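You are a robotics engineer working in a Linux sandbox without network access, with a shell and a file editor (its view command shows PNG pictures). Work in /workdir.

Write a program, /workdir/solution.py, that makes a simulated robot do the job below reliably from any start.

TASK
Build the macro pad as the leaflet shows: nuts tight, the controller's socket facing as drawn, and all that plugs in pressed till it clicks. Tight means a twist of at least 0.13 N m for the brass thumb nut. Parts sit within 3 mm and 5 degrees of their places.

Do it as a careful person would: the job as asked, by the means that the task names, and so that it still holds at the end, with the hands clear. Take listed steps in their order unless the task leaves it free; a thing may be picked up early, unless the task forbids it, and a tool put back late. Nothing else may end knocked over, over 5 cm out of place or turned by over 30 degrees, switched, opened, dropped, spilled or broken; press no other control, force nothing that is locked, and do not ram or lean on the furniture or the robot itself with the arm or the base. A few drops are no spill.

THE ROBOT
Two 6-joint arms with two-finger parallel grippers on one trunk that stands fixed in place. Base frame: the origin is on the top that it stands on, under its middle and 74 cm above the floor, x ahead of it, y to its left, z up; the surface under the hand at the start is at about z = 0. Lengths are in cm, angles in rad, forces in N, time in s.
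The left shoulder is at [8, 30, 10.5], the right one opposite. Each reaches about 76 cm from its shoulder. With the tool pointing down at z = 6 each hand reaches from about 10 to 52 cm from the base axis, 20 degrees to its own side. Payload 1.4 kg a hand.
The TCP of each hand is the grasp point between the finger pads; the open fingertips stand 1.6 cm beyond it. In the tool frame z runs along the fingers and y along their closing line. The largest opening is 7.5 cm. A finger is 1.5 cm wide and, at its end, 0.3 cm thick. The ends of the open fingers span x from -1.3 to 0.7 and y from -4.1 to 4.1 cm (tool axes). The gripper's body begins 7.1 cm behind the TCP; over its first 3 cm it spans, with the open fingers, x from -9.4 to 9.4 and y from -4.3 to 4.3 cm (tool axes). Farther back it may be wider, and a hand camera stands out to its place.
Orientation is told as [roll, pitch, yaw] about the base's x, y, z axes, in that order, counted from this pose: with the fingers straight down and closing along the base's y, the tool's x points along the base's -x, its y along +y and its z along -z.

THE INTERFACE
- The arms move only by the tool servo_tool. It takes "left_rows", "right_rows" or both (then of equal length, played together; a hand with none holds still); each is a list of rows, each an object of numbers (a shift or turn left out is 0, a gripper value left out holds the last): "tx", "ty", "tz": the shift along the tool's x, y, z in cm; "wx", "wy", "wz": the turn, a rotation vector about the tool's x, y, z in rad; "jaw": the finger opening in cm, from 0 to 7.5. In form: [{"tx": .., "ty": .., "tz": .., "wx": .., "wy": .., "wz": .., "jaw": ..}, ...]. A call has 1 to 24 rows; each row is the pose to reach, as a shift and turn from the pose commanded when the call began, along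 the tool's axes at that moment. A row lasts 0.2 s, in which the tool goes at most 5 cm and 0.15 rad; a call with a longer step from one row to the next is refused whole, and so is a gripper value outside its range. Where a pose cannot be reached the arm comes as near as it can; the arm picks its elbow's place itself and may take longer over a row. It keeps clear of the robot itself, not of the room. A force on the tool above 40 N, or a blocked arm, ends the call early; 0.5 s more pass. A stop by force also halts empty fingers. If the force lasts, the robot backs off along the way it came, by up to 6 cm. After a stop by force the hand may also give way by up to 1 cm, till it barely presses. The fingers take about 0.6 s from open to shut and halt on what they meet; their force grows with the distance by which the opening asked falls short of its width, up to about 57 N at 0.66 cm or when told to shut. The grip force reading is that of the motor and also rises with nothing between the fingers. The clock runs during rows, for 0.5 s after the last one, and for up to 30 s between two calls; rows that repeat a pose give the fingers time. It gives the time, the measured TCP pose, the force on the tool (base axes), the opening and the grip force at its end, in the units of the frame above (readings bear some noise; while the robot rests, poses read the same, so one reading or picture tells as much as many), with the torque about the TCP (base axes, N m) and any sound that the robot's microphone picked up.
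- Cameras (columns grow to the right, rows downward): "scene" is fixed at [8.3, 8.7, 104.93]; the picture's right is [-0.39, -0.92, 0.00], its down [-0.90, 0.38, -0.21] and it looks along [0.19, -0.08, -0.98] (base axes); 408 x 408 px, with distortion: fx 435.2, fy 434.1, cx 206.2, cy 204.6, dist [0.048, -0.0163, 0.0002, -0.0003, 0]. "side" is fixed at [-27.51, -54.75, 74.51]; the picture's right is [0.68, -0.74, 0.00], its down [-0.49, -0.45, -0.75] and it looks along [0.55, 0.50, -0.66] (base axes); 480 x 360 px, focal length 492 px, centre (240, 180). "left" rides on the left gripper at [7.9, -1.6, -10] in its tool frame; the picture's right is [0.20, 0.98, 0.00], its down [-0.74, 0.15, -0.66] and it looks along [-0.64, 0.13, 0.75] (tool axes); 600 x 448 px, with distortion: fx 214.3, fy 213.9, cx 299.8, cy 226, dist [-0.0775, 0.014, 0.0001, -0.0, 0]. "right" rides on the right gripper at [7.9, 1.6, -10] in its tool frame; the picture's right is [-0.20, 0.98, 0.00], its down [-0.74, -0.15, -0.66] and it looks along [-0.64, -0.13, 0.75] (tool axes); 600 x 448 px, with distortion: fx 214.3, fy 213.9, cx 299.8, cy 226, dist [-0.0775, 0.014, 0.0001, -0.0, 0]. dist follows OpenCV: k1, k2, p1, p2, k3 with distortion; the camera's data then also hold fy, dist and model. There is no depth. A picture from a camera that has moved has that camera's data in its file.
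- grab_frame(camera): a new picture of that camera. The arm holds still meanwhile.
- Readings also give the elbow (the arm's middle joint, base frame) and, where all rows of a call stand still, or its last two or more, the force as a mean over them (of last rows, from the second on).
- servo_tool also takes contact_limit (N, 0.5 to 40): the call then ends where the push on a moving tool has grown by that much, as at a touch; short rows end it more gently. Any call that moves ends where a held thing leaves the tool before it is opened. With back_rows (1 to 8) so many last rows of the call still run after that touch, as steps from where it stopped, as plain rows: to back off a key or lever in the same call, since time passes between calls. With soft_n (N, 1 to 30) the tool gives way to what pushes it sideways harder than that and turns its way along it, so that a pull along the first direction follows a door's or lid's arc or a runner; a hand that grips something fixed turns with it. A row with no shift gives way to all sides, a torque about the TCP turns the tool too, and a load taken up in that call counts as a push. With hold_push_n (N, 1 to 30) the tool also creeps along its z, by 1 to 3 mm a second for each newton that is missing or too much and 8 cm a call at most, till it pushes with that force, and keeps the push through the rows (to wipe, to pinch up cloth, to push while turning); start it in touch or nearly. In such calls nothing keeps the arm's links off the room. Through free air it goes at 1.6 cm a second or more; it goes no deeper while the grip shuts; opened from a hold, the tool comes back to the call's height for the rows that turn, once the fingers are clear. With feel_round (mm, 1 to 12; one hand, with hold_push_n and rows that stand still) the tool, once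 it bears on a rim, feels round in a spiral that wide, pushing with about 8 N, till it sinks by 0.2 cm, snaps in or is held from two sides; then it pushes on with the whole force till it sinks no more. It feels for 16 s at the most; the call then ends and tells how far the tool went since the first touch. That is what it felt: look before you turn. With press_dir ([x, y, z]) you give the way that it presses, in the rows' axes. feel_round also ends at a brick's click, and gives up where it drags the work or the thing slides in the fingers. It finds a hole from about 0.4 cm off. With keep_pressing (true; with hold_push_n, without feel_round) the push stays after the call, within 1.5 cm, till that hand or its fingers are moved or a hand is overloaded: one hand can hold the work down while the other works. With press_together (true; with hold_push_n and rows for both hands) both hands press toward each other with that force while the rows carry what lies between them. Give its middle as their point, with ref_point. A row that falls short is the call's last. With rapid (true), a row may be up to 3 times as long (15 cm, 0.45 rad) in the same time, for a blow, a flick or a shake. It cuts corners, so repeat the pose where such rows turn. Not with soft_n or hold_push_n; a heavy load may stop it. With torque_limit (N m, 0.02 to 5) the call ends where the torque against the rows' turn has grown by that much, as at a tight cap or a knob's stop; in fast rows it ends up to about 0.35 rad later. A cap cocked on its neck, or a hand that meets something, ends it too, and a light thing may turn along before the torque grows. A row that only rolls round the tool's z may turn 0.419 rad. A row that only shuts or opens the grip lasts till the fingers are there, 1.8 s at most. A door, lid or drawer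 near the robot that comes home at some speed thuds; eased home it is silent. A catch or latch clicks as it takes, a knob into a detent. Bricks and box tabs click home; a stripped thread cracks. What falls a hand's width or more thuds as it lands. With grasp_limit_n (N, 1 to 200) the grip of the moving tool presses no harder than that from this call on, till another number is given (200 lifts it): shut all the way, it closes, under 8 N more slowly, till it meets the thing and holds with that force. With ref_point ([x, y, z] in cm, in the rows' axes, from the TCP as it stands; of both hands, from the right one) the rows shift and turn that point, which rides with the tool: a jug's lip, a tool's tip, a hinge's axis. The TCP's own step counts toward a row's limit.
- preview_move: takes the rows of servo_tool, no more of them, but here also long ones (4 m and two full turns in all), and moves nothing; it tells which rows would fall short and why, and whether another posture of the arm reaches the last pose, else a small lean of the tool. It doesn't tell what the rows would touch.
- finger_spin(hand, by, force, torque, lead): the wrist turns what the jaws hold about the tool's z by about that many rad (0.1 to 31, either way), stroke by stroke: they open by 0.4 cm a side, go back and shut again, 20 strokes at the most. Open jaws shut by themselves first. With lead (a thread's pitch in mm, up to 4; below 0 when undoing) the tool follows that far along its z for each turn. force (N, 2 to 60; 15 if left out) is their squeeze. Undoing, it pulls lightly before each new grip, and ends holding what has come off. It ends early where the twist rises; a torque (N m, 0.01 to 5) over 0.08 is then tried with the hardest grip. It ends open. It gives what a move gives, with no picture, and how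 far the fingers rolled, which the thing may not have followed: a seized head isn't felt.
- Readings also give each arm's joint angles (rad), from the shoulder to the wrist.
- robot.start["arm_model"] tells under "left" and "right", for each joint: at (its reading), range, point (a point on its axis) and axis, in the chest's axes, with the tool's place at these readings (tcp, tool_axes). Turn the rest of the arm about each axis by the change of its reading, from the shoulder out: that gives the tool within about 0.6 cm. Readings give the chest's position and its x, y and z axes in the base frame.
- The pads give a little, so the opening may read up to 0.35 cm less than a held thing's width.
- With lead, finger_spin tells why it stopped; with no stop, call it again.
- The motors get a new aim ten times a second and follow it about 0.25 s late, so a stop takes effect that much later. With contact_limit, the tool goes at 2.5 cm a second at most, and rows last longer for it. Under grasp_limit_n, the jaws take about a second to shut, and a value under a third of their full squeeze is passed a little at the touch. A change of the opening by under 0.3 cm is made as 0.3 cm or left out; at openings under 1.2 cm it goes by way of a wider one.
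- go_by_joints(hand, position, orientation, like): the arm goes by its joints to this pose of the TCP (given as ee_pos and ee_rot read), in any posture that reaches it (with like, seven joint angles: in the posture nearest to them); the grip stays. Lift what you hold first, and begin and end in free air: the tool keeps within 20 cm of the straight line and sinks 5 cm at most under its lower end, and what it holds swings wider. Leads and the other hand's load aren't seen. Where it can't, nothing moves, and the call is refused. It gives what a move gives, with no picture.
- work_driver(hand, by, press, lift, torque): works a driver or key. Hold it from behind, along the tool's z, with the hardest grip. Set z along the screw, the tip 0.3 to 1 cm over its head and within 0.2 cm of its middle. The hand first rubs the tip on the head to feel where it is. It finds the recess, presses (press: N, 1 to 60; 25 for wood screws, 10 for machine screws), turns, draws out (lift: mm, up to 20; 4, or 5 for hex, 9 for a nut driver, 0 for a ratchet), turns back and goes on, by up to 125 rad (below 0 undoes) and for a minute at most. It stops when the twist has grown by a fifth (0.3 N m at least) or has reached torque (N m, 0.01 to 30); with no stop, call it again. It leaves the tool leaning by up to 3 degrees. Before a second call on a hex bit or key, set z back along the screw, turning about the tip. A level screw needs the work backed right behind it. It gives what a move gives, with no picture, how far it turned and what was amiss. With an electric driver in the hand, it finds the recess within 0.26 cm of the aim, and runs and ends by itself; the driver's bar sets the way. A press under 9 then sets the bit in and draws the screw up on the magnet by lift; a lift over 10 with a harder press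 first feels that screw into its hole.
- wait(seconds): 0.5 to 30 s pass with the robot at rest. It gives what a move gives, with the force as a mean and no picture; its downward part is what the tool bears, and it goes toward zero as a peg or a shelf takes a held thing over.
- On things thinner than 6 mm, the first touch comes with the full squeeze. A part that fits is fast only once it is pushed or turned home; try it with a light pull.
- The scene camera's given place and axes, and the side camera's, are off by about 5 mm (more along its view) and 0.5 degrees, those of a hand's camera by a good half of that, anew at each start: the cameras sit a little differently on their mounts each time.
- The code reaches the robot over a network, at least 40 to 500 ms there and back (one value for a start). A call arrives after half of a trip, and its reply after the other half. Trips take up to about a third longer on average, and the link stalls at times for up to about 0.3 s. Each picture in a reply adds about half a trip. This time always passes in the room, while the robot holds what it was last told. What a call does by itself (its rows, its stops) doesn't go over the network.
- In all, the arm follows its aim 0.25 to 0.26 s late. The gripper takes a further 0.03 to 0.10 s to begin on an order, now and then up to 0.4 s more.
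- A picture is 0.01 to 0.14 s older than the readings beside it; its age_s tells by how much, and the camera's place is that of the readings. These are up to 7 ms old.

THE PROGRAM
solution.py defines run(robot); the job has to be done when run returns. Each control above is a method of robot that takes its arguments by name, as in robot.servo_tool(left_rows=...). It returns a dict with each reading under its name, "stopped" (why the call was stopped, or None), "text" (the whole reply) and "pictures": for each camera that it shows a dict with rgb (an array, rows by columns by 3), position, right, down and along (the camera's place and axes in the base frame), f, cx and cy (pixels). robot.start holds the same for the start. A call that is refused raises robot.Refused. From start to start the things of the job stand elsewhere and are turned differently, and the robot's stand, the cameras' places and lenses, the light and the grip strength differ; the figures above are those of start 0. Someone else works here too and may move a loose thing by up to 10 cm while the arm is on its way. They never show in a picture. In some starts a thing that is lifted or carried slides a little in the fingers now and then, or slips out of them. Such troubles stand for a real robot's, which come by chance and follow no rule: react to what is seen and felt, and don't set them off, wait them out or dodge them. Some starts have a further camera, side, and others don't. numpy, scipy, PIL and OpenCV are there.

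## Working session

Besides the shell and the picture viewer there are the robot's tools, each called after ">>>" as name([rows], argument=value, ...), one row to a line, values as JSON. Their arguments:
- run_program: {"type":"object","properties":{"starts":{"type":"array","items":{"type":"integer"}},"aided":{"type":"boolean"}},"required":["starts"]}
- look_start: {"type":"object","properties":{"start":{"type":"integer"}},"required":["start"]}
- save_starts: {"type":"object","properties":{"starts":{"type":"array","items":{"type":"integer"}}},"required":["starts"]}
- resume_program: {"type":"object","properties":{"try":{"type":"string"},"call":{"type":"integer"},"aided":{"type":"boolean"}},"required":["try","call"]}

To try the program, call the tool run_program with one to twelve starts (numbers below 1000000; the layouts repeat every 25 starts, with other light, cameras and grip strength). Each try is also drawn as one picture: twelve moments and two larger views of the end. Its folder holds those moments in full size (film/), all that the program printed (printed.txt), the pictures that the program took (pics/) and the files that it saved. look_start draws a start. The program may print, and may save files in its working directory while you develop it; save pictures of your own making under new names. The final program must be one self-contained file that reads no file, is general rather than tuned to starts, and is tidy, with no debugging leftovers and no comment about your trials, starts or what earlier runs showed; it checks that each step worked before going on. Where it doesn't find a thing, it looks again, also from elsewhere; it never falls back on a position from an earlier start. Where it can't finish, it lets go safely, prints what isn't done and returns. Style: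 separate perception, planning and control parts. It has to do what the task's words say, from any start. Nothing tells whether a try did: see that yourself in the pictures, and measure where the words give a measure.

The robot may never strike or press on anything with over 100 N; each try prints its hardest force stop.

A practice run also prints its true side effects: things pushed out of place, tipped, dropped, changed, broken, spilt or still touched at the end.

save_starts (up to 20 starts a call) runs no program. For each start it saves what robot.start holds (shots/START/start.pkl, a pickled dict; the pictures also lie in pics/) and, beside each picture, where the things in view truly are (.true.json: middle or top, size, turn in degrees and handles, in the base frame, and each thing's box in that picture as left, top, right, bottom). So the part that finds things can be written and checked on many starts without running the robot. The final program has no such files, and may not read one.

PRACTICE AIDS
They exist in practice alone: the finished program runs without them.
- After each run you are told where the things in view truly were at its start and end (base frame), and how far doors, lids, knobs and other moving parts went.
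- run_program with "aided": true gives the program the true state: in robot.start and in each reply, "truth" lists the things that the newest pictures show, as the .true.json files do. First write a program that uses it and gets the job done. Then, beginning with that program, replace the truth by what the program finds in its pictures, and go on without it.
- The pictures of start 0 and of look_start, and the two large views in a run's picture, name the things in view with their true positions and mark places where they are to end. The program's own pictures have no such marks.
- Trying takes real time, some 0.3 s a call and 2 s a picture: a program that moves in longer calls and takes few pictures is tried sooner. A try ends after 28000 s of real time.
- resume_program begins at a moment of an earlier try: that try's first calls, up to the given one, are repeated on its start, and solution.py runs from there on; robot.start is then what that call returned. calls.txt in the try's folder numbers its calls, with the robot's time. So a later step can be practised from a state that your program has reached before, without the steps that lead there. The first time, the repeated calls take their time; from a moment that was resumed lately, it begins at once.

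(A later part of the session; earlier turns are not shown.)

```bash
cd /workdir; cat src/70_job.py
```

```text
# ================================================================ control: the job

TOUCH, FIRM = 4.0, 9.0               # N with which a part is set on its seat, and worked into its mouth
SINK = 0.5                           # how far below a seat's rim the hand aims, to rest on it as lightly
PLUG_FORCES = (14.0, 22.0, 30.0)
SPIN_JAW, NUT_TIPS = 1.4, 2.6        # the fingers' opening for running a nut down, and their ends' height meanwhile
SNUG, TIGHT = 0.08, 0.21             # N m
ATTEMPTS = 5


class Fitter:
    """Feels a small part that an arm holds into its seat."""

    def __init__(self, handler, arm, seat, target):
        self.handler, self.arm, self.seat, self.target = handler, arm, seat, target
        self.pad, self.clicks = handler.scene.pad, arm.clicks
        self.heights = []      # at which the part has come to rest on the rim

    def offset(self):
        """Where the part is from its seat, in the pad's axes."""
        return carry(inverse(self.pad), (self.arm.hand @ self.arm.held)[:3, 3]) - self.seat.place

    def hand_at(self, across, height, yaw):
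        return self.pad @ shifted(*across, height) @ self.target @ flat_pose(yaw=yaw) @ inverse(self.arm.held)

    def clicked(self):
        return self.arm.clicks > self.clicks

    def depth(self):
        """How far the part is below the rim."""
        return max(self.seat.rim, np.median(self.heights)) - self.offset()[2]

    def sunk(self):
        return self.clicked() or self.depth() > min(0.6 * self.seat.drop, 0.28)

    def touch_rim(self, across, yaw):
        """Sets the part down a little beside its seat, where its height is known, and so finds how it lies in the hand."""
        arm, seat = self.arm, self.seat
        clear = PAD_TOP + 0.7 - seat.place[2]
        self.handler.travel(arm, self.hand_at(across, clear, yaw))
        self.pad = see_pad(self.handler.scene, self.handler.look(arm))
        arm.settle(self.hand_at(across, clear - 0.5, yaw), 0.12, 7.0)
        arm.follow([self.hand_at(across, seat.rim + 0.3, yaw)], stride=0.7)
        arm.press(TOUCH)
        self.pad = see_pad(self.handler.scene, self.handler.look(arm))
        error = self.offset()[2] - seat.rim
        if not (seat.drop > 0.5 and error < -0.35):
            ray = arm.held[:3, 3] - arm.body.camera_in_hand()[:3, 3]
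            arm.held = shifted(*ray * error / ray[2]) @ arm.held
        self.heights = [seat.rim]

    def work_in(self):
        """Coaxes a part that has caught in its seat's mouth to sink."""
        if self.seat.part is KNOB:
            self.arm.nudge(list(disc(0.45, 0)[::3]) + [(0, 0, 0)])
        elif self.depth() > 0.07:
            self.arm.press(FIRM, twist=0.07)
            if not self.sunk():
                self.arm.press(TOUCH)

    def seek(self, search, hops):
        """Hops about the seat till the part sinks into it; False if it does not."""
        arm, lift = self.arm, 0.4 + min(self.seat.drop, 0.6)
        aim, lags = np.zeros(2), []      # how far the hand's aim has been shifted, and how the part stood from that
        for _ in range(hops):
            if self.sunk():
                break
            search.missed(self.offset()[:2])
            lags.append(self.offset()[:2] - aim)
            shift = search.best() - np.mean(lags[1:][-3:] or lags, 0) - aim
            aim, across = aim + shift, self.pad[:2, :2] @ shift
            arm.nudge([(0, 0, SINK + lift)] + [(*across, z) for z in (SINK + lift, SINK + lift - 0.1, SINK, SINK / 2, 0, 0)])
            if self.depth() < 0.07:
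                self.heights.append(self.offset()[2])
            if not self.sunk():
                self.work_in()
        return self.sunk()

    def press(self):
        """Presses ever harder till there is a click, and eases off."""
        for force in PLUG_FORCES:
            if not self.clicked():
                self.arm.press(force)
        self.arm.press(2)

    def press_home(self):
        """Presses the part till it clicks, and lets it go; False, with the part in the hand again, if it does not click.

        A part that is askew in the fingers jams or pops out again, so then it is pressed on its top.
        """
        arm, part, grasp, frame = self.arm, self.seat.part, self.arm.grasp, levelled(self.arm.hand @ self.arm.held, 0)
        self.press()
        self.handler.let_go(arm)
        if not self.clicked():
            frame = shifted(z=self.seat.place[2] + self.seat.rim - self.seat.drop) @ frame
            above = tool_pose(carry(frame, [0, 0, part.top + FINGERTIP + 0.4]), yaw_of(frame) + grasp.yaw)
            arm.set_jaw(0.6)
            arm.settle(above, 0.08, tries=4)
            self.press()
            arm.follow([shifted(z=0.6) @ above])
        if not self.clicked():
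            arm.thing, arm.held = part, self.handler.close_on(arm, part, frame, grasp, part.top + 0.3)
        return self.clicked()


def see_pad(scene, view, strictly=False):
    """The pad's frame as a view shows it; strictly, None unless the view shows it well."""
    pad, good = scene.pad_in(view)
    if pad is None:
        raise Trouble("the pad is not where it was")
    return pad if good or not strictly else None


class Builder:
    """The leaflet's steps."""

    def __init__(self, robot):
        self.handler = Handler(robot)
        self.scene, self.planner = self.handler.scene, self.handler.planner
        self.finds = collections.defaultdict(list)      # layer: how far from their places its seats were found

    def steps(self):
        steps = [("look round", self.handler.survey, ()), ("set up the base", self.set_up_base, ())]
        steps += [(f"lay the {plate.name}", self.lay, (plate,)) for plate in LAYERS[1:]]
        steps.append(("look for the small parts", self.take_stock, ()))
        for which, seat in zip(("first", "second"), NUT_SEATS):
            steps += [(f"start the {which} nut", self.start_nut, (seat,)), (f"tighten the {which} nut", self.tighten, (seat,))]
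        return steps + [(f"plug in the {seat.part.name}", self.plug, (seat,)) for seat in PLUG_SEATS]

    def pad(self):
        self.handler.locate(self.scene.top)
        return self.scene.pad

    def set_up_base(self):
        """Leaves the base where it stands if the hands can work there, and moves it if not."""
        for _ in range(4):
            base = self.handler.uncover(BASE)
            move = self.planner.resiting(base)
            if move is None:
                return self.scene.note_top(BASE, base, self.planner.pad_on(base))
            self.handler.put_aside(BASE, base, move)
        raise Trouble("there is no place for the base")

    def take_stock(self):
        self.scene.take_stock(self.handler.tour(self.handler.look))

    def look_past(self, arm, target):
        """The pad's frame, seen from beside it, since the plate in the hand would hide it."""
        hand = self.scene.pad @ target @ inverse(arm.held)
        for spot in self.planner.viewpoints(arm.body, self.handler.lens, arm.opening, arm.thing, arm.held, hand)[:3]:
            self.handler.travel(arm, spot)
            pad = see_pad(self.scene, self.handler.look(arm), strictly=True)
            if pad is not None:
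                return pad
        self.scene.lose(self.scene.top, self.scene.marks[self.scene.top].frame)
        raise Trouble("the pad is not to be seen past the plate")

    def is_threaded(self, arm):
        """Whether a view shows both holes of the plate in the hand below the posts' tops."""
        view = self.handler.look(arm)
        holes = carry(view.hand @ arm.held, [(u, 0, -arm.thing.thickness) for u in (-POST_U, POST_U)])
        return view.shows_load and holes[:, 2].max() < POST_TOP - 0.35

    def thread(self, arm, target, across):
        """Lowers the plate in the hand over the posts; gives the pad's frame, or None if the plate stays on top of them."""
        plate, pad = arm.thing, self.look_past(arm, target)
        hand = pad @ shifted(*across, POST_TOP - LAYER_TOP[plate] + plate.thickness) @ target @ inverse(arm.held)
        arm.follow([raised(arm.body, hand, 7.5), shifted(z=1.0) @ hand], stride=2.0)
        arm.settle(shifted(z=0.6) @ hand, 0.12, 9.0)
        arm.follow([shifted(z=-SINK) @ hand], stride=0.4)
        for turn in (1, -1):
            if arm.hand[2, 3] > hand[2, 3] - 0.25:
                arm.nudge(spiral(0.18, 0.45, 3 * turn))
        if arm.hand[2, 3] < hand[2, 3] - 0.15:
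            arm.nudge([(0, 0, -0.2), (0, 0, -0.4)])
            for _ in range(2):
                if self.is_threaded(arm):
                    return pad
                arm.nudge(spiral(0.2, 0.5, 3))
        arm.follow([shifted(z=2.0) @ arm.hand], stride=1.0)
        return None

    def lower(self, plate):
        """Fetches a plate and lets it down over the posts; False if it is not seen to lie flat there."""
        arm, target = self.handler.fetch(plate, self.planner.stack_landings(plate, self.pad()))
        for across in ((0, 0), (0, 0), (0.2, 0), (-0.2, 0), (0, 0.2), (0, -0.2)):
            pad = self.thread(arm, target, across)
            if pad is not None or norm(turn_vector(arm.grasp.hand @ arm.held)) > 0.2:
                break
        if pad is None:
            raise Trouble(f"the {plate.name} does not go over the posts")
        tips = carry(arm.hand, fingertips(arm.opening))[:, 2].min()
        room = min(tips - LAYER_TOP[self.scene.top], (arm.hand @ arm.held)[2, 3] - LAYER_TOP[plate]) - 0.1
        if room > 0.15:
            arm.follow([shifted(z=-room) @ arm.hand], stride=0.5)
        self.scene.last_seen[plate] = pad @ target
        self.handler.let_go(arm)
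        return self.scene.note_laid(plate, pad @ target, pad, self.handler.look(arm))

    def lay(self, plate):
        pad, frame = self.pad(), self.handler.locate(plate)
        home = turned_like(plate, pad @ shifted(z=LAYER_TOP[plate]), frame)
        if lies_at(frame, home):
            self.scene.note_top(plate, frame, pad)
        elif not self.lower(plate):
            raise Trouble(f"the {plate.name} does not lie flat on the stack")

    def insert(self, seat, finish):
        """Brings a part into the mouth of its seat, and has the work finished from there."""
        arm, target = self.handler.fetch(seat.part, self.planner.seat_landings(seat, self.pad()))
        fitter, finds = Fitter(self.handler, arm, seat, target), self.finds[seat.layer]
        middle = np.sum(finds + [(0, 0)], 0) / (len(finds) + 1)
        for side, yaw in ((1, 0.0), (-1, 0.035), (1, -0.035)):
            fitter.touch_rim(middle + [0, 0.35 * side], yaw)
            if fitter.seek(SeatSearch(middle), 14):
                found = fitter.offset()[:2]
                if finish(fitter):
                    return finds.append(found)
        raise Trouble(f"the {seat.part.name} does not go into its seat")

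    def plug(self, seat):
        self.insert(seat, Fitter.press_home)

    def start_nut(self, seat):
        def screw_on(fitter):
            arm = fitter.arm
            low, _ = self.planner.stroke(arm.body, seat, fitter.pad)
            arm.press(TOUCH)
            arm.twirl(arm.hand[:3, 3], low, None, 0.14, hold_push_n=TOUCH)
            self.handler.let_go(arm)
            return True

        self.insert(seat, screw_on)

    def reach_nut(self, arm, seat, yaw):
        """Sets the open fingers round a nut on its post; gives the grasp point's place."""
        tips = [seat.place[0], 0, NUT_TIPS + FINGERTIP]
        self.handler.travel(arm, tool_pose(carry(self.scene.pad, tips) + 2.2 * UP, yaw), NUT_OPENING)
        place = carry(see_pad(self.scene, self.handler.look(arm)), tips)
        arm.settle(tool_pose(place + 1.7 * UP, yaw), 0.15)
        arm.follow([tool_pose(place, yaw)], stride=0.7)
        return place

    def tighten(self, seat):
        """Runs a nut down in quick strokes, then pulls it tight in slow ones with the hardest grip."""
        pad = self.pad()
        arm = min(self.handler.arms, key=lambda arm: min(self.planner.approaches(arm.body, seat, pad), default=(math.inf,))[0]
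                  + 0.02 * distance(arm.hand, pad))
        low, high = self.planner.stroke(arm.body, seat, pad)
        self.handler.park(arm.other)
        snug, pulls = False, 0
        for stroke in range(int(75 / (high - low))):
            if stroke % 6 == 0:
                place = self.reach_nut(arm, seat, high)
            arm.settle(tool_pose(place, high), tries=2)
            if snug:
                arm.set_jaw(0)
                snug = arm.twirl(arm.hand[:3, 3], high - 1.1, None, 0.05, torque_limit=TIGHT)
                pulls = pulls + 1 if snug else 0
            else:
                snug = arm.twirl(place, low, SPIN_JAW, 0.36, rapid=True, torque_limit=SNUG)
            arm.set_jaw(NUT_OPENING)
            if pulls == 2:
                return arm.follow([shifted(z=2.5) @ arm.hand])
            arm.twirl(place, high, None, 0.36, rapid=True)
        raise Trouble("the nut does not get tight")

    def attempt(self, step, arguments):
        """Does a step, clearing up and trying again after a trouble; gives the last trouble if it never works."""
        trouble = None
        for _ in range(ATTEMPTS):
            try:
                self.handler.recover()
                step(*arguments)
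                return None
            except Trouble as latest:
                trouble = latest
        return trouble

    def withdraw(self):
        for arm in self.handler.arms:
            self.handler.park(arm)


def run(robot):
    builder = Builder(robot)
    steps = builder.steps()
    for index, (name, step, arguments) in enumerate(steps):
        trouble = builder.attempt(step, arguments)
        if trouble:
            print(f"Could not {name}: {trouble}.")
            print("Not done:", "; ".join(name for name, _, _ in steps[index:]))
            break
    else:
        print("The macro pad is built.")
    trouble = builder.attempt(builder.withdraw, ())
    if trouble:
        print(f"Could not withdraw the hands: {trouble}.")
```

```bash
cd /workdir; cat src/40_scene.py; cat src/20_kinematics.py
```

```text
# ================================================================ perception: the whole table

ON_PAD = np.array([0.2, 0.2, 0.05, 0.003, 0.003, 0.01])      # how far the pad may be from where it was last seen


def table_end(views):
    """The y at which the table ends on the right, as far as the right hand has seen it."""
    grid = Grid(1.0, (0, 48), (-110, -28))
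    rgb, worth = mosaic([view for view in views if view.body.side == "right"], grid, 0.0)
    seen = worth > 0.8
    share = (table_like(tones(rgb)) & seen).sum(0) / np.maximum(seen.sum(0), 8)
    bare = np.convolve(share, np.ones(3) / 3, "same") < 0.15
    return float(grid.y[0, np.nonzero(bare[:-1])[0].max(initial=0)] + 2)


def lies_at(frame, place):
    """Whether a plate seen at this pose lies flat at that place."""
    gap = twist_of(inverse(place) @ frame)
    return norm(gap[:2]) < 0.4 and gap[2] < 0.3 and norm(gap[3:]) < 0.04


class Scene:
    """All that the views have told about the table."""

    def __init__(self, bodies):
        self.atlas = Atlas(bodies)
        self.views = []              # those that tell where the table is bare
        self.marks = {}              # plate: Landmark, for the plates that lie open to view
        self.finds = []              # what looks like loose small parts
        self.last_seen = {}          # thing: pose, for things that are lost
        self.unsteady = set()        # parts that may have toppled
        self.refuted = collections.defaultdict(list)      # plate: poses at which a close look did not show it
        self.top = None              # the pad's highest layer so far
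        self.pad_in_top = None       # the pad's frame, whose origin is the middle of its foot, in that layer's
        self.table_end = -40.0       # y of the table's right edge; other furniture stands beyond it
        self.kit_end = 40.0          # y beyond which things belong to another job
        self.leaflets = np.array([(47.0, y) for y in range(-100, 60, 2)])      # points along the leaflets' feet

    @property
    def pad(self):
        return levelled(self.marks[self.top].frame @ self.pad_in_top, 0)

    def in_kit(self, x, y, slack=0.0):
        return (x > -3) & (x < 62) & (y > self.table_end) & (y < self.kit_end + slack)

    def calibrate(self, views):
        """Finds the arms' errors and the plates in the views of a first survey."""
        self.views, self.atlas.views = list(views), list(views)
        for body in self.atlas.bodies:
            body.mount = shifted(*camera_shift([view for view in views if view.body is body])) @ body.mount
        for view in views:
            view.update()
            view.mask_robot()
        self.atlas.settle_ties(tie_points(views))
        self.table_end = table_end(views)
        for _ in range(2):
            for plate in (TOP_FRAME, SWITCH_PLATE, BOARD, SPACER, CORK, BASE):
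                if plate not in self.marks or not self.marks[plate].sightings:
                    self.marks.pop(plate, None)
                    self.find_plate(plate, views)
                if plate is TOP_FRAME and plate in self.marks:
                    self.kit_end = self.marks[plate].frame[1, 3] + 14
            for plate, mark in self.marks.items():
                sightings = [Sighting(view, plate, mark.frame, 0.3) for view in best_views(views, mark.frame, 12)]
                mark.sightings = [sighting for sighting in sightings if sighting.good]
            self.atlas.settle(4)
        self.take_stock(views)

    def take_stock(self, views):
        """Finds the small parts and the leaflets in the views of a whole survey."""
        self.views, self.finds = list(views), []
        grid = Grid(1.0, (43, 64), (self.table_end + 2, 50))
        points = grid.points(0.3)
        blocked = (~self.vacant(points) & (self.heights(points, 1.0) == 0)).astype(np.uint8)
        blocked = cv2.morphologyEx(blocked, cv2.MORPH_CLOSE, np.ones((3, 3)))
        blocked = cv2.morphologyEx(blocked, cv2.MORPH_OPEN, np.ones((9, 15)))
        blocked[-1] = 1
        self.leaflets = np.c_[grid.x[blocked.argmax(0), 0] - 1.0, grid.y[0]]
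        self.find_parts(PARTS, views)

    def find_plate(self, plate, views, slack=0.0):
        known = [(other, mark.frame) for other, mark in self.marks.items()]
        frame = find_plate(views, plate, lambda x, y: self.in_kit(x, y, slack) & (x < 54), known, self.refuted[plate],
                           plate in self.last_seen)
        if frame is not None:
            self.note(plate, turned_like(plate, frame, self.last_seen[plate]) if plate in self.last_seen else frame)

    def find_parts(self, parts, views, near=None):
        def allowed(x, y):
            printed = x > np.interp(y, *self.leaflets.T[::-1]) + 4      # on a leaflet
            return ~printed & (self.in_kit(x, y) if near is None else self.in_kit(x, y, 10) & (np.hypot(x - near[0, 3], y - near[1, 3]) < 14))

        for view in views:
            self.mask_pad(view)
        shades = sorted({part.shades[0] for part in parts} | ({"black"} if DISPLAY in parts else set()))
        fresh = find_parts(views, shades, allowed, [part for part in parts if part.toppled and part in self.unsteady])
        self.finds = fresh + [old for old in self.finds if all(distance(old.frame, new.frame) > 1.4 for new in fresh)]

    def search(self, thing, views, near):
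        """Looks for a lost thing in these views, near a place or everywhere."""
        if thing in LAYERS:
            self.find_plate(thing, views, 10.0)
        else:
            self.find_parts((thing,), views, near)

    def note(self, plate, frame):
        """Takes a plate as a landmark from now on."""
        heights = (plate.thickness,) if plate is BASE else (plate.thickness, STICK_TOP + plate.thickness)
        self.marks[plate] = Landmark(frame, (LAYER_TOP[plate],) if plate is self.top else heights)
        self.atlas.landmarks.append(self.marks[plate])

    def note_top(self, plate, frame, pad):
        """Takes a plate as the pad's highest layer."""
        self.marks.pop(self.top, None)
        self.top, self.pad_in_top = plate, inverse(levelled(frame, LAYER_TOP[plate])) @ pad
        self.note(plate, frame)

    def note_laid(self, plate, frame, pad, view):
        """Takes a plate as the pad's highest layer if the view shows it at this pose; False if it does not."""
        sighting = Sighting(view, plate, frame, 0.3)
        if not sighting.good or not lies_at(sighting.frame, frame):
            return False
        seen = levelled(sighting.frame, frame[2, 3])
        self.note_top(plate, seen, blend(pad, seen @ inverse(frame) @ pad, 0.5))
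        return True

    def expect(self, thing, frame):
        """Notes that a thing has been put at this pose; one that may topple has to be looked at again."""
        self.last_seen[thing.whole] = frame
        if thing in LAYERS:
            self.note(thing, frame)
        elif not thing.whole.toppled:
            self.finds.append(Find(thing, 1.0, frame))

    def lose(self, thing, frame):
        """Forgets that a thing is at this pose."""
        self.last_seen[thing.whole] = frame
        self.marks.pop(thing, None)
        self.finds = [find for find in self.finds if find.part.whole is not thing.whole or distance(find.frame, frame) > 1.4]

    def finds_of(self, part):
        """What looks like a part, upright or toppled, the likeliest first."""
        return sorted((find for find in self.finds if find.part.whole is part), key=lambda find: -find.score)

    def whereabouts(self, thing):
        """A thing's pose; None if it is not known."""
        if thing in LAYERS:
            return self.marks[thing].frame if thing in self.marks else None
        return next((find.frame for find in self.finds_of(thing)), None)

    def hindrance(self, thing):
        """What has to be moved before a thing can be taken: a plate that lies on it, or its own toppled form; or None."""
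        if thing in LAYERS:
            return self.lying_on(thing)
        form = self.finds_of(thing)[0].part
        return None if form is thing else form

    def confirm(self, thing, frame, view):
        """A thing's pose as a close view shows it; None if it is not where it was thought to be."""
        if thing in LAYERS:
            sighting = Sighting(view, thing, frame, 0.3)
            if sighting.good and (thing.turns > 1 or facing([view], thing, sighting.frame) > -0.15):
                return sighting.frame
            self.refuted[thing].append(frame)
            self.lose(thing, frame)
            return None
        self.lose(thing, frame)
        self.unsteady |= {thing} & {DISPLAY}
        self.find_parts((thing.whole,), [view], frame)
        upright = thing in PARTS
        near = [turned_like(thing, find.frame, frame) for find in self.finds_of(thing.whole) if (find.part in PARTS) == upright]
        weights = np.repeat([1, 4 if upright else 2], 3)
        return next((seen for seen in near if norm(twist_of(inverse(frame) @ seen) * weights) < 1.0), None)

    def add(self, view):
        """Takes in a new view."""
        self.views.append(view)
        self.atlas.views.append(view)
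        for plate, mark in self.marks.items():
            if best_views([view], mark.frame, 1):
                sighting = Sighting(view, plate, mark.frame, 0.2)
                if sighting.good:
                    mark.sightings.append(sighting)
        self.atlas.settle(1)
        for old in self.atlas.views[-20:-1]:
            old.forget()
        for old in self.atlas.views[:-20]:
            old.retire()

    def pad_in(self, view):
        """The pad's frame as a view shows it, and whether it shows that well; None if the pad is not where it was."""
        frame = self.marks[self.top].frame
        fit = Fit([view], self.top, frame, ON_PAD, (6, 4, 3, 2, 2))
        if fit.refuted:
            self.lose(self.top, frame)
            return None, False
        if fit.good and norm(twist_of(inverse(frame) @ fit.frame) * [1, 1, 0, 0, 0, 8]) > 0.3:
            self.note(self.top, fit.frame)
        return levelled(fit.frame, fit.frame[2, 3]) @ self.pad_in_top, fit.good

    def mask_pad(self, view):
        if self.top in self.marks:
            view.mask_solid(carry(self.pad, np.vstack([slab(HALF_LENGTH + 0.2, HALF_WIDTH + 0.2, 0, LAYER_TOP[self.top]),
                                                       slab(POST_U + 1, 1.5, PAD_TOP)])))

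    def things(self):
        """Each thing whose pose is known, with that pose."""
        return ([(plate, mark.frame) for plate, mark in self.marks.items()]
                + [(find.part, find.frame) for part in PARTS for find in self.finds_of(part)[:2 if part is NUT else 1]])

    def heights(self, points, margin, but=()):
        """How high the known things, but for these, reach within a margin of these points."""
        tops = np.zeros(points.shape[:-1])
        for thing, frame in self.things():
            if thing not in but:
                inside, above = over(thing, frame, points, margin)
                if inside.any():
                    tops = np.maximum(tops, inside * (self._pad_heights(points, margin) if thing is self.top else
                                                      points[..., 2] - above + thing.relief(carry(inverse(frame), points), margin)))
        return tops

    def _pad_heights(self, points, margin):
        local = carry(inverse(self.pad), points)
        tops = [LAYER_TOP[plate] + plate.relief(local, margin) for plate in LAYERS[:LAYERS.index(self.top) + 1]]
        return np.max(tops + [PAD_TOP * (np.abs(local[..., 1]) < 1.8 + margin) * (self.top is TOP_FRAME)], 0)

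    def lying_on(self, plate):
        """The loose plate that lies on this one, if there is any."""
        points = carry(self.marks[plate].frame, [(u, v, 0) for u in np.linspace(-9.8, 9.8, 21) for v in (-2.6, 0, 2.6)])
        for other, mark in self.marks.items():
            inside, above = over(other, mark.frame, points, 0.0)
            if other not in (plate, self.top) and inside.any() and np.median(above[inside]) < 0:
                return other
        return None

    def vacant(self, points):
        """Whether some view sees bare table through each of these points."""
        return np.any([view.ground_at(points) == BARE for view in self.views], 0)

    def occupied(self, points, thing, frame):
        """Whether some view sees something through each of these points that is not this thing."""
        seen = np.zeros(points.shape[:-1], bool)
        levels = np.linspace(0, frame[2, 3] + thing.relief(np.zeros(3), 20.0), 4)
        for view in self.views:
            eye = view.camera[:3, 3]
            own = [over(thing, frame, eye + (points - eye) * (level - eye[2]) / (points[..., 2:] - eye[2]), 0.3)[0] for level in levels]
            seen |= (view.ground_at(points) == TAKEN) & ~np.any(own, 0)
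        return seen


# ================================================================ arm model

JOINTS = [0, 1, 3, 4, 5, 6]      # the third of the seven readings is a dummy


def angle_about(axis, start, end):
    start, end = start - axis * (axis @ start), end - axis * (axis @ end)
    return math.atan2(axis @ cross(start, end), start @ end)


class Chain:
    """Forward and inverse kinematics of one arm as its motors tell them."""

    def __init__(self, model, chest):
        self.rest = np.array(model["at"])[JOINTS]
        self.limits = np.array(model["range"])[JOINTS]
        self.axes = unit(np.array(model["axis"])[JOINTS])
        self.points = np.array(model["point"])[JOINTS] + chest
        axes = Rotation.from_matrix(np.array(model["tool_axes"]).T).as_matrix()
        self.tool = pose(axes, np.array(model["tcp"]) + chest)
        self.wrist = self.points[5] + self.axes[5] * (self.axes[5] @ (self.points[4] - self.points[5]))
        self.foot = self.points[0][:2]

    def forward(self, joints):
        """The tool's pose, and each joint's axis and a point on it."""
        frame, axes, points = np.eye(4), [], []
        for axis, point, angle in zip(self.axes, self.points, joints - self.rest):
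            axes.append(frame[:3, :3] @ axis)
            points.append(carry(frame, point))
            turn = rotation(axis * angle)
            frame = frame @ pose(turn, point - turn @ point)
        return frame @ self.tool, np.array(axes), np.array(points)

    def solve(self, target, stretch=False):
        """The elbow-up joint angles for a tool pose, limits aside; if it is too far, None or a stretched arm."""
        swing, hinge, _, _, nod, roll = self.axes
        base, shoulder, elbow, knuckle = self.points[:4]
        motion = target @ inverse(self.tool)
        wrist = carry(motion, self.wrist)
        q1 = angle_about(swing, self.wrist - base, wrist - base)
        back = rotation(-q1 * swing)
        wrist, turn = base + back @ (wrist - base), back @ motion[:3, :3]
        side = hinge @ cross(nod, roll)
        q5 = (math.asin(np.clip(hinge @ turn @ roll, -1, 1)) - math.asin(hinge @ roll)) * np.sign(side)
        pitch = angle_about(hinge, rotation(q5 * nod) @ roll, turn @ roll)
        q6 = angle_about(roll, nod, rotation(-q5 * nod) @ rotation(-pitch * hinge) @ turn @ nod)
        span = wrist + rotation(pitch * hinge) @ (knuckle - self.wrist) - shoulder
        upper, fore = elbow - shoulder, knuckle - elbow
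        cosine = (span @ span - upper @ upper - fore @ fore) / (2 * norm(upper) * norm(fore))
        if abs(cosine) > 1 and not stretch:
            return None
        q3 = math.acos(np.clip(cosine, -1, 1)) - angle_about(hinge, upper, fore)
        q2 = angle_about(hinge, upper + rotation(q3 * hinge) @ fore, span)
        joints = self.rest + [q1, q2, q3, pitch - q2 - q3, q5, q6]
        joints[[0, 5]] = wrapped(joints[[0, 5]])
        return joints

    def slack(self, joints):
        """How far each joint is from the nearer end of its range."""
        return np.minimum(joints - self.limits[:, 0], self.limits[:, 1] - joints)


class Body:
    """Where a hand and its camera truly are: the motors' readings with the errors found in pictures.

    The errors are, six numbers each: the readings' origin, the joints' zeros, the joints' sag and
    the camera's mount.
    """

    SPREAD = np.r_[[1.5] * 3, [0.02] * 3, [0.02] * 3, 0.06, 0.04, 0.05, [0.005] * 6, [0.05] * 3, [0.005] * 3]
    MASSES = (1.0, 1.0, 0.5, 0.9)     # upper arm, forearm, wrist, hand (kg, roughly)

    def __init__(self, side, start):
        self.side = side
        self.chain = Chain(start["arm_model"][side], np.array(start["chest position"]))
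        picture = start["pictures"][side]
        axes = Rotation.from_matrix(np.c_[picture["right"], picture["down"], picture["along"]])
        self.mount = inverse(read_pose(start, side)) @ pose(axes.as_matrix(), picture["position"])
        self.errors = np.zeros(len(self.SPREAD))

    def loads(self, joints):
        """The weight's torque on each joint (N m)."""
        tool, axes, points = self.chain.forward(joints)
        middles = [(points[1] + points[2]) / 2, (points[2] + points[3]) / 2, points[4], carry(tool, [-3, 0, -10])]
        torques = np.zeros(6)
        for last, middle, mass in zip((1, 2, 4, 5), middles, self.MASSES):
            torques[:last + 1] += (np.cross(middle - points, -UP * mass * 0.098) * axes).sum(1)[:last + 1]
        return torques

    def _origin(self):
        foot = shifted(*self.chain.foot)
        return foot @ twisted(self.errors[:6]) @ inverse(foot)

    def camera_in_hand(self):
        return twisted(self.errors[18:]) @ self.mount

    def joints(self, reading):
        """The true joint angles at a reading of the tool's pose."""
        joints = self.chain.solve(self._origin() @ reading, stretch=True)
        return joints + self.errors[6:12] + self.errors[12:18] * self.loads(joints)

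    def hand(self, reading):
        """The hand's true pose at a reading of the tool's pose."""
        return self.chain.forward(self.joints(reading))[0]

    def reading_for(self, hand):
        """What the tool's pose reads when the hand has this true pose."""
        joints = self.chain.solve(hand, stretch=True) - self.errors[6:12]
        unloaded = joints - self.errors[12:18] * self.loads(joints)
        unloaded = joints - self.errors[12:18] * self.loads(unloaded)
        return inverse(self._origin()) @ self.chain.forward(unloaded)[0]

    def slack(self, joints):
        """How far each joint is from the nearer end of its range, truly or by its reading."""
        true, read = self.chain.slack(joints), joints - self.errors[6:12]
        if true.min() < 0.35:
            read = read - self.errors[12:18] * self.loads(joints)
        return np.minimum(true, self.chain.slack(read))

    def posture(self, hand, least_slack=0.04):
        """The true joint angles for a pose of the hand; None if it is out of reach."""
        joints = self.chain.solve(hand)
        return joints if joints is not None and self.slack(joints).min() > least_slack else None

    def leaning(self, hand, most=0.9):
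        """The pose with the fingers leant outward as little as is needed to reach it with ease; None if that won't do."""
        outward, best, ease = unit(hand[:2, 3] - self.chain.foot), None, 0.02
        for lean in np.arange(0, most + 0.01, 0.05):
            leant = pose(rotation(lean * np.array([outward[1], -outward[0], 0])) @ hand[:3, :3], hand[:3, 3])
            joints = self.chain.solve(leant)
            slack = -1.0 if joints is None else self.slack(joints).min()
            if slack > 0.06:
                return leant
            if slack > ease + 0.005:
                best, ease = leant, slack
        return best

    def arm_balls(self, joints):
        """Balls (x, y, z, radius) that fill the arm from its foot to its forearm."""
        _, _, points = self.chain.forward(joints)
        foot = np.r_[self.chain.foot, 3.0]
        links = ((foot, points[1], 3, 4.4), (points[1], points[2], 8, 3.8), (points[2], points[3], 8, 3.8))
        return np.array([np.r_[a + (b - a) * share, radius] for a, b, count, radius in links
                         for share in np.linspace(0, 1, count)])

    def foot_gap(self, balls):
        """The least gap between these balls and the hull that the robot keeps round the arm's foot and its wide mounting plate."""
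        x, y = np.abs(balls[:, :2] - self.chain.foot).T
        beyond = np.maximum(0.68 * (y - 10) + 0.73 * (balls[:, 2] - 0.3), balls[:, 2] - 6.5)
        return (np.hypot(np.maximum(x - 3.6, 0), np.maximum(beyond, 0)) - balls[:, 3]).min() - 1.0

    def hand_balls(self, joints):
        """Balls that fill the wrist, the gripper's body and the camera."""
        tool, _, points = self.chain.forward(joints)
        lens, motor = self.mount[:3, 3], points[4] + 2.0 * unit(points[4] - carry(tool, [-4.4, 0, -16.6]))
        local = [(x, y, -8.7, 2.0) for x in (-7.6, -4.4, -1.2) for y in (-3, 0, 3)] + [(-4.4, 0, z, 3.6) for z in (-12, -16)]
        local += [(*(lens + [0.3, 0, -0.8]), 2.0), (4, lens[1], -12.5, 1.6), (1, lens[1], -14, 1.6)]
        local = np.array(local, float)
        local[:, :3] = carry(tool, local[:, :3])
        return np.vstack([local, np.r_[points[4], 4.2], np.r_[motor, 3.6], np.r_[points[3], 4.2], np.r_[(points[3] + points[4]) / 2, 4.2]])

    def error_twists(self, reading):
        """How each error moves the camera: one column each, a shift at the origin and a turn."""
        joints = self.joints(reading)
        tool, axes, points = self.chain.forward(joints)
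        hinges = np.vstack([np.cross(points, axes).T, axes.T])
        return np.hstack([adjoint(shifted(*self.chain.foot)), hinges, hinges * self.loads(joints), adjoint(tool)])


def read_pose(reply, side):
    turn = Rotation.from_euler("xyz", reply[side + "_ee_rot"]).as_matrix()
    return pose(turn @ TOOL_DOWN, reply[side + "_ee_pos"])
```

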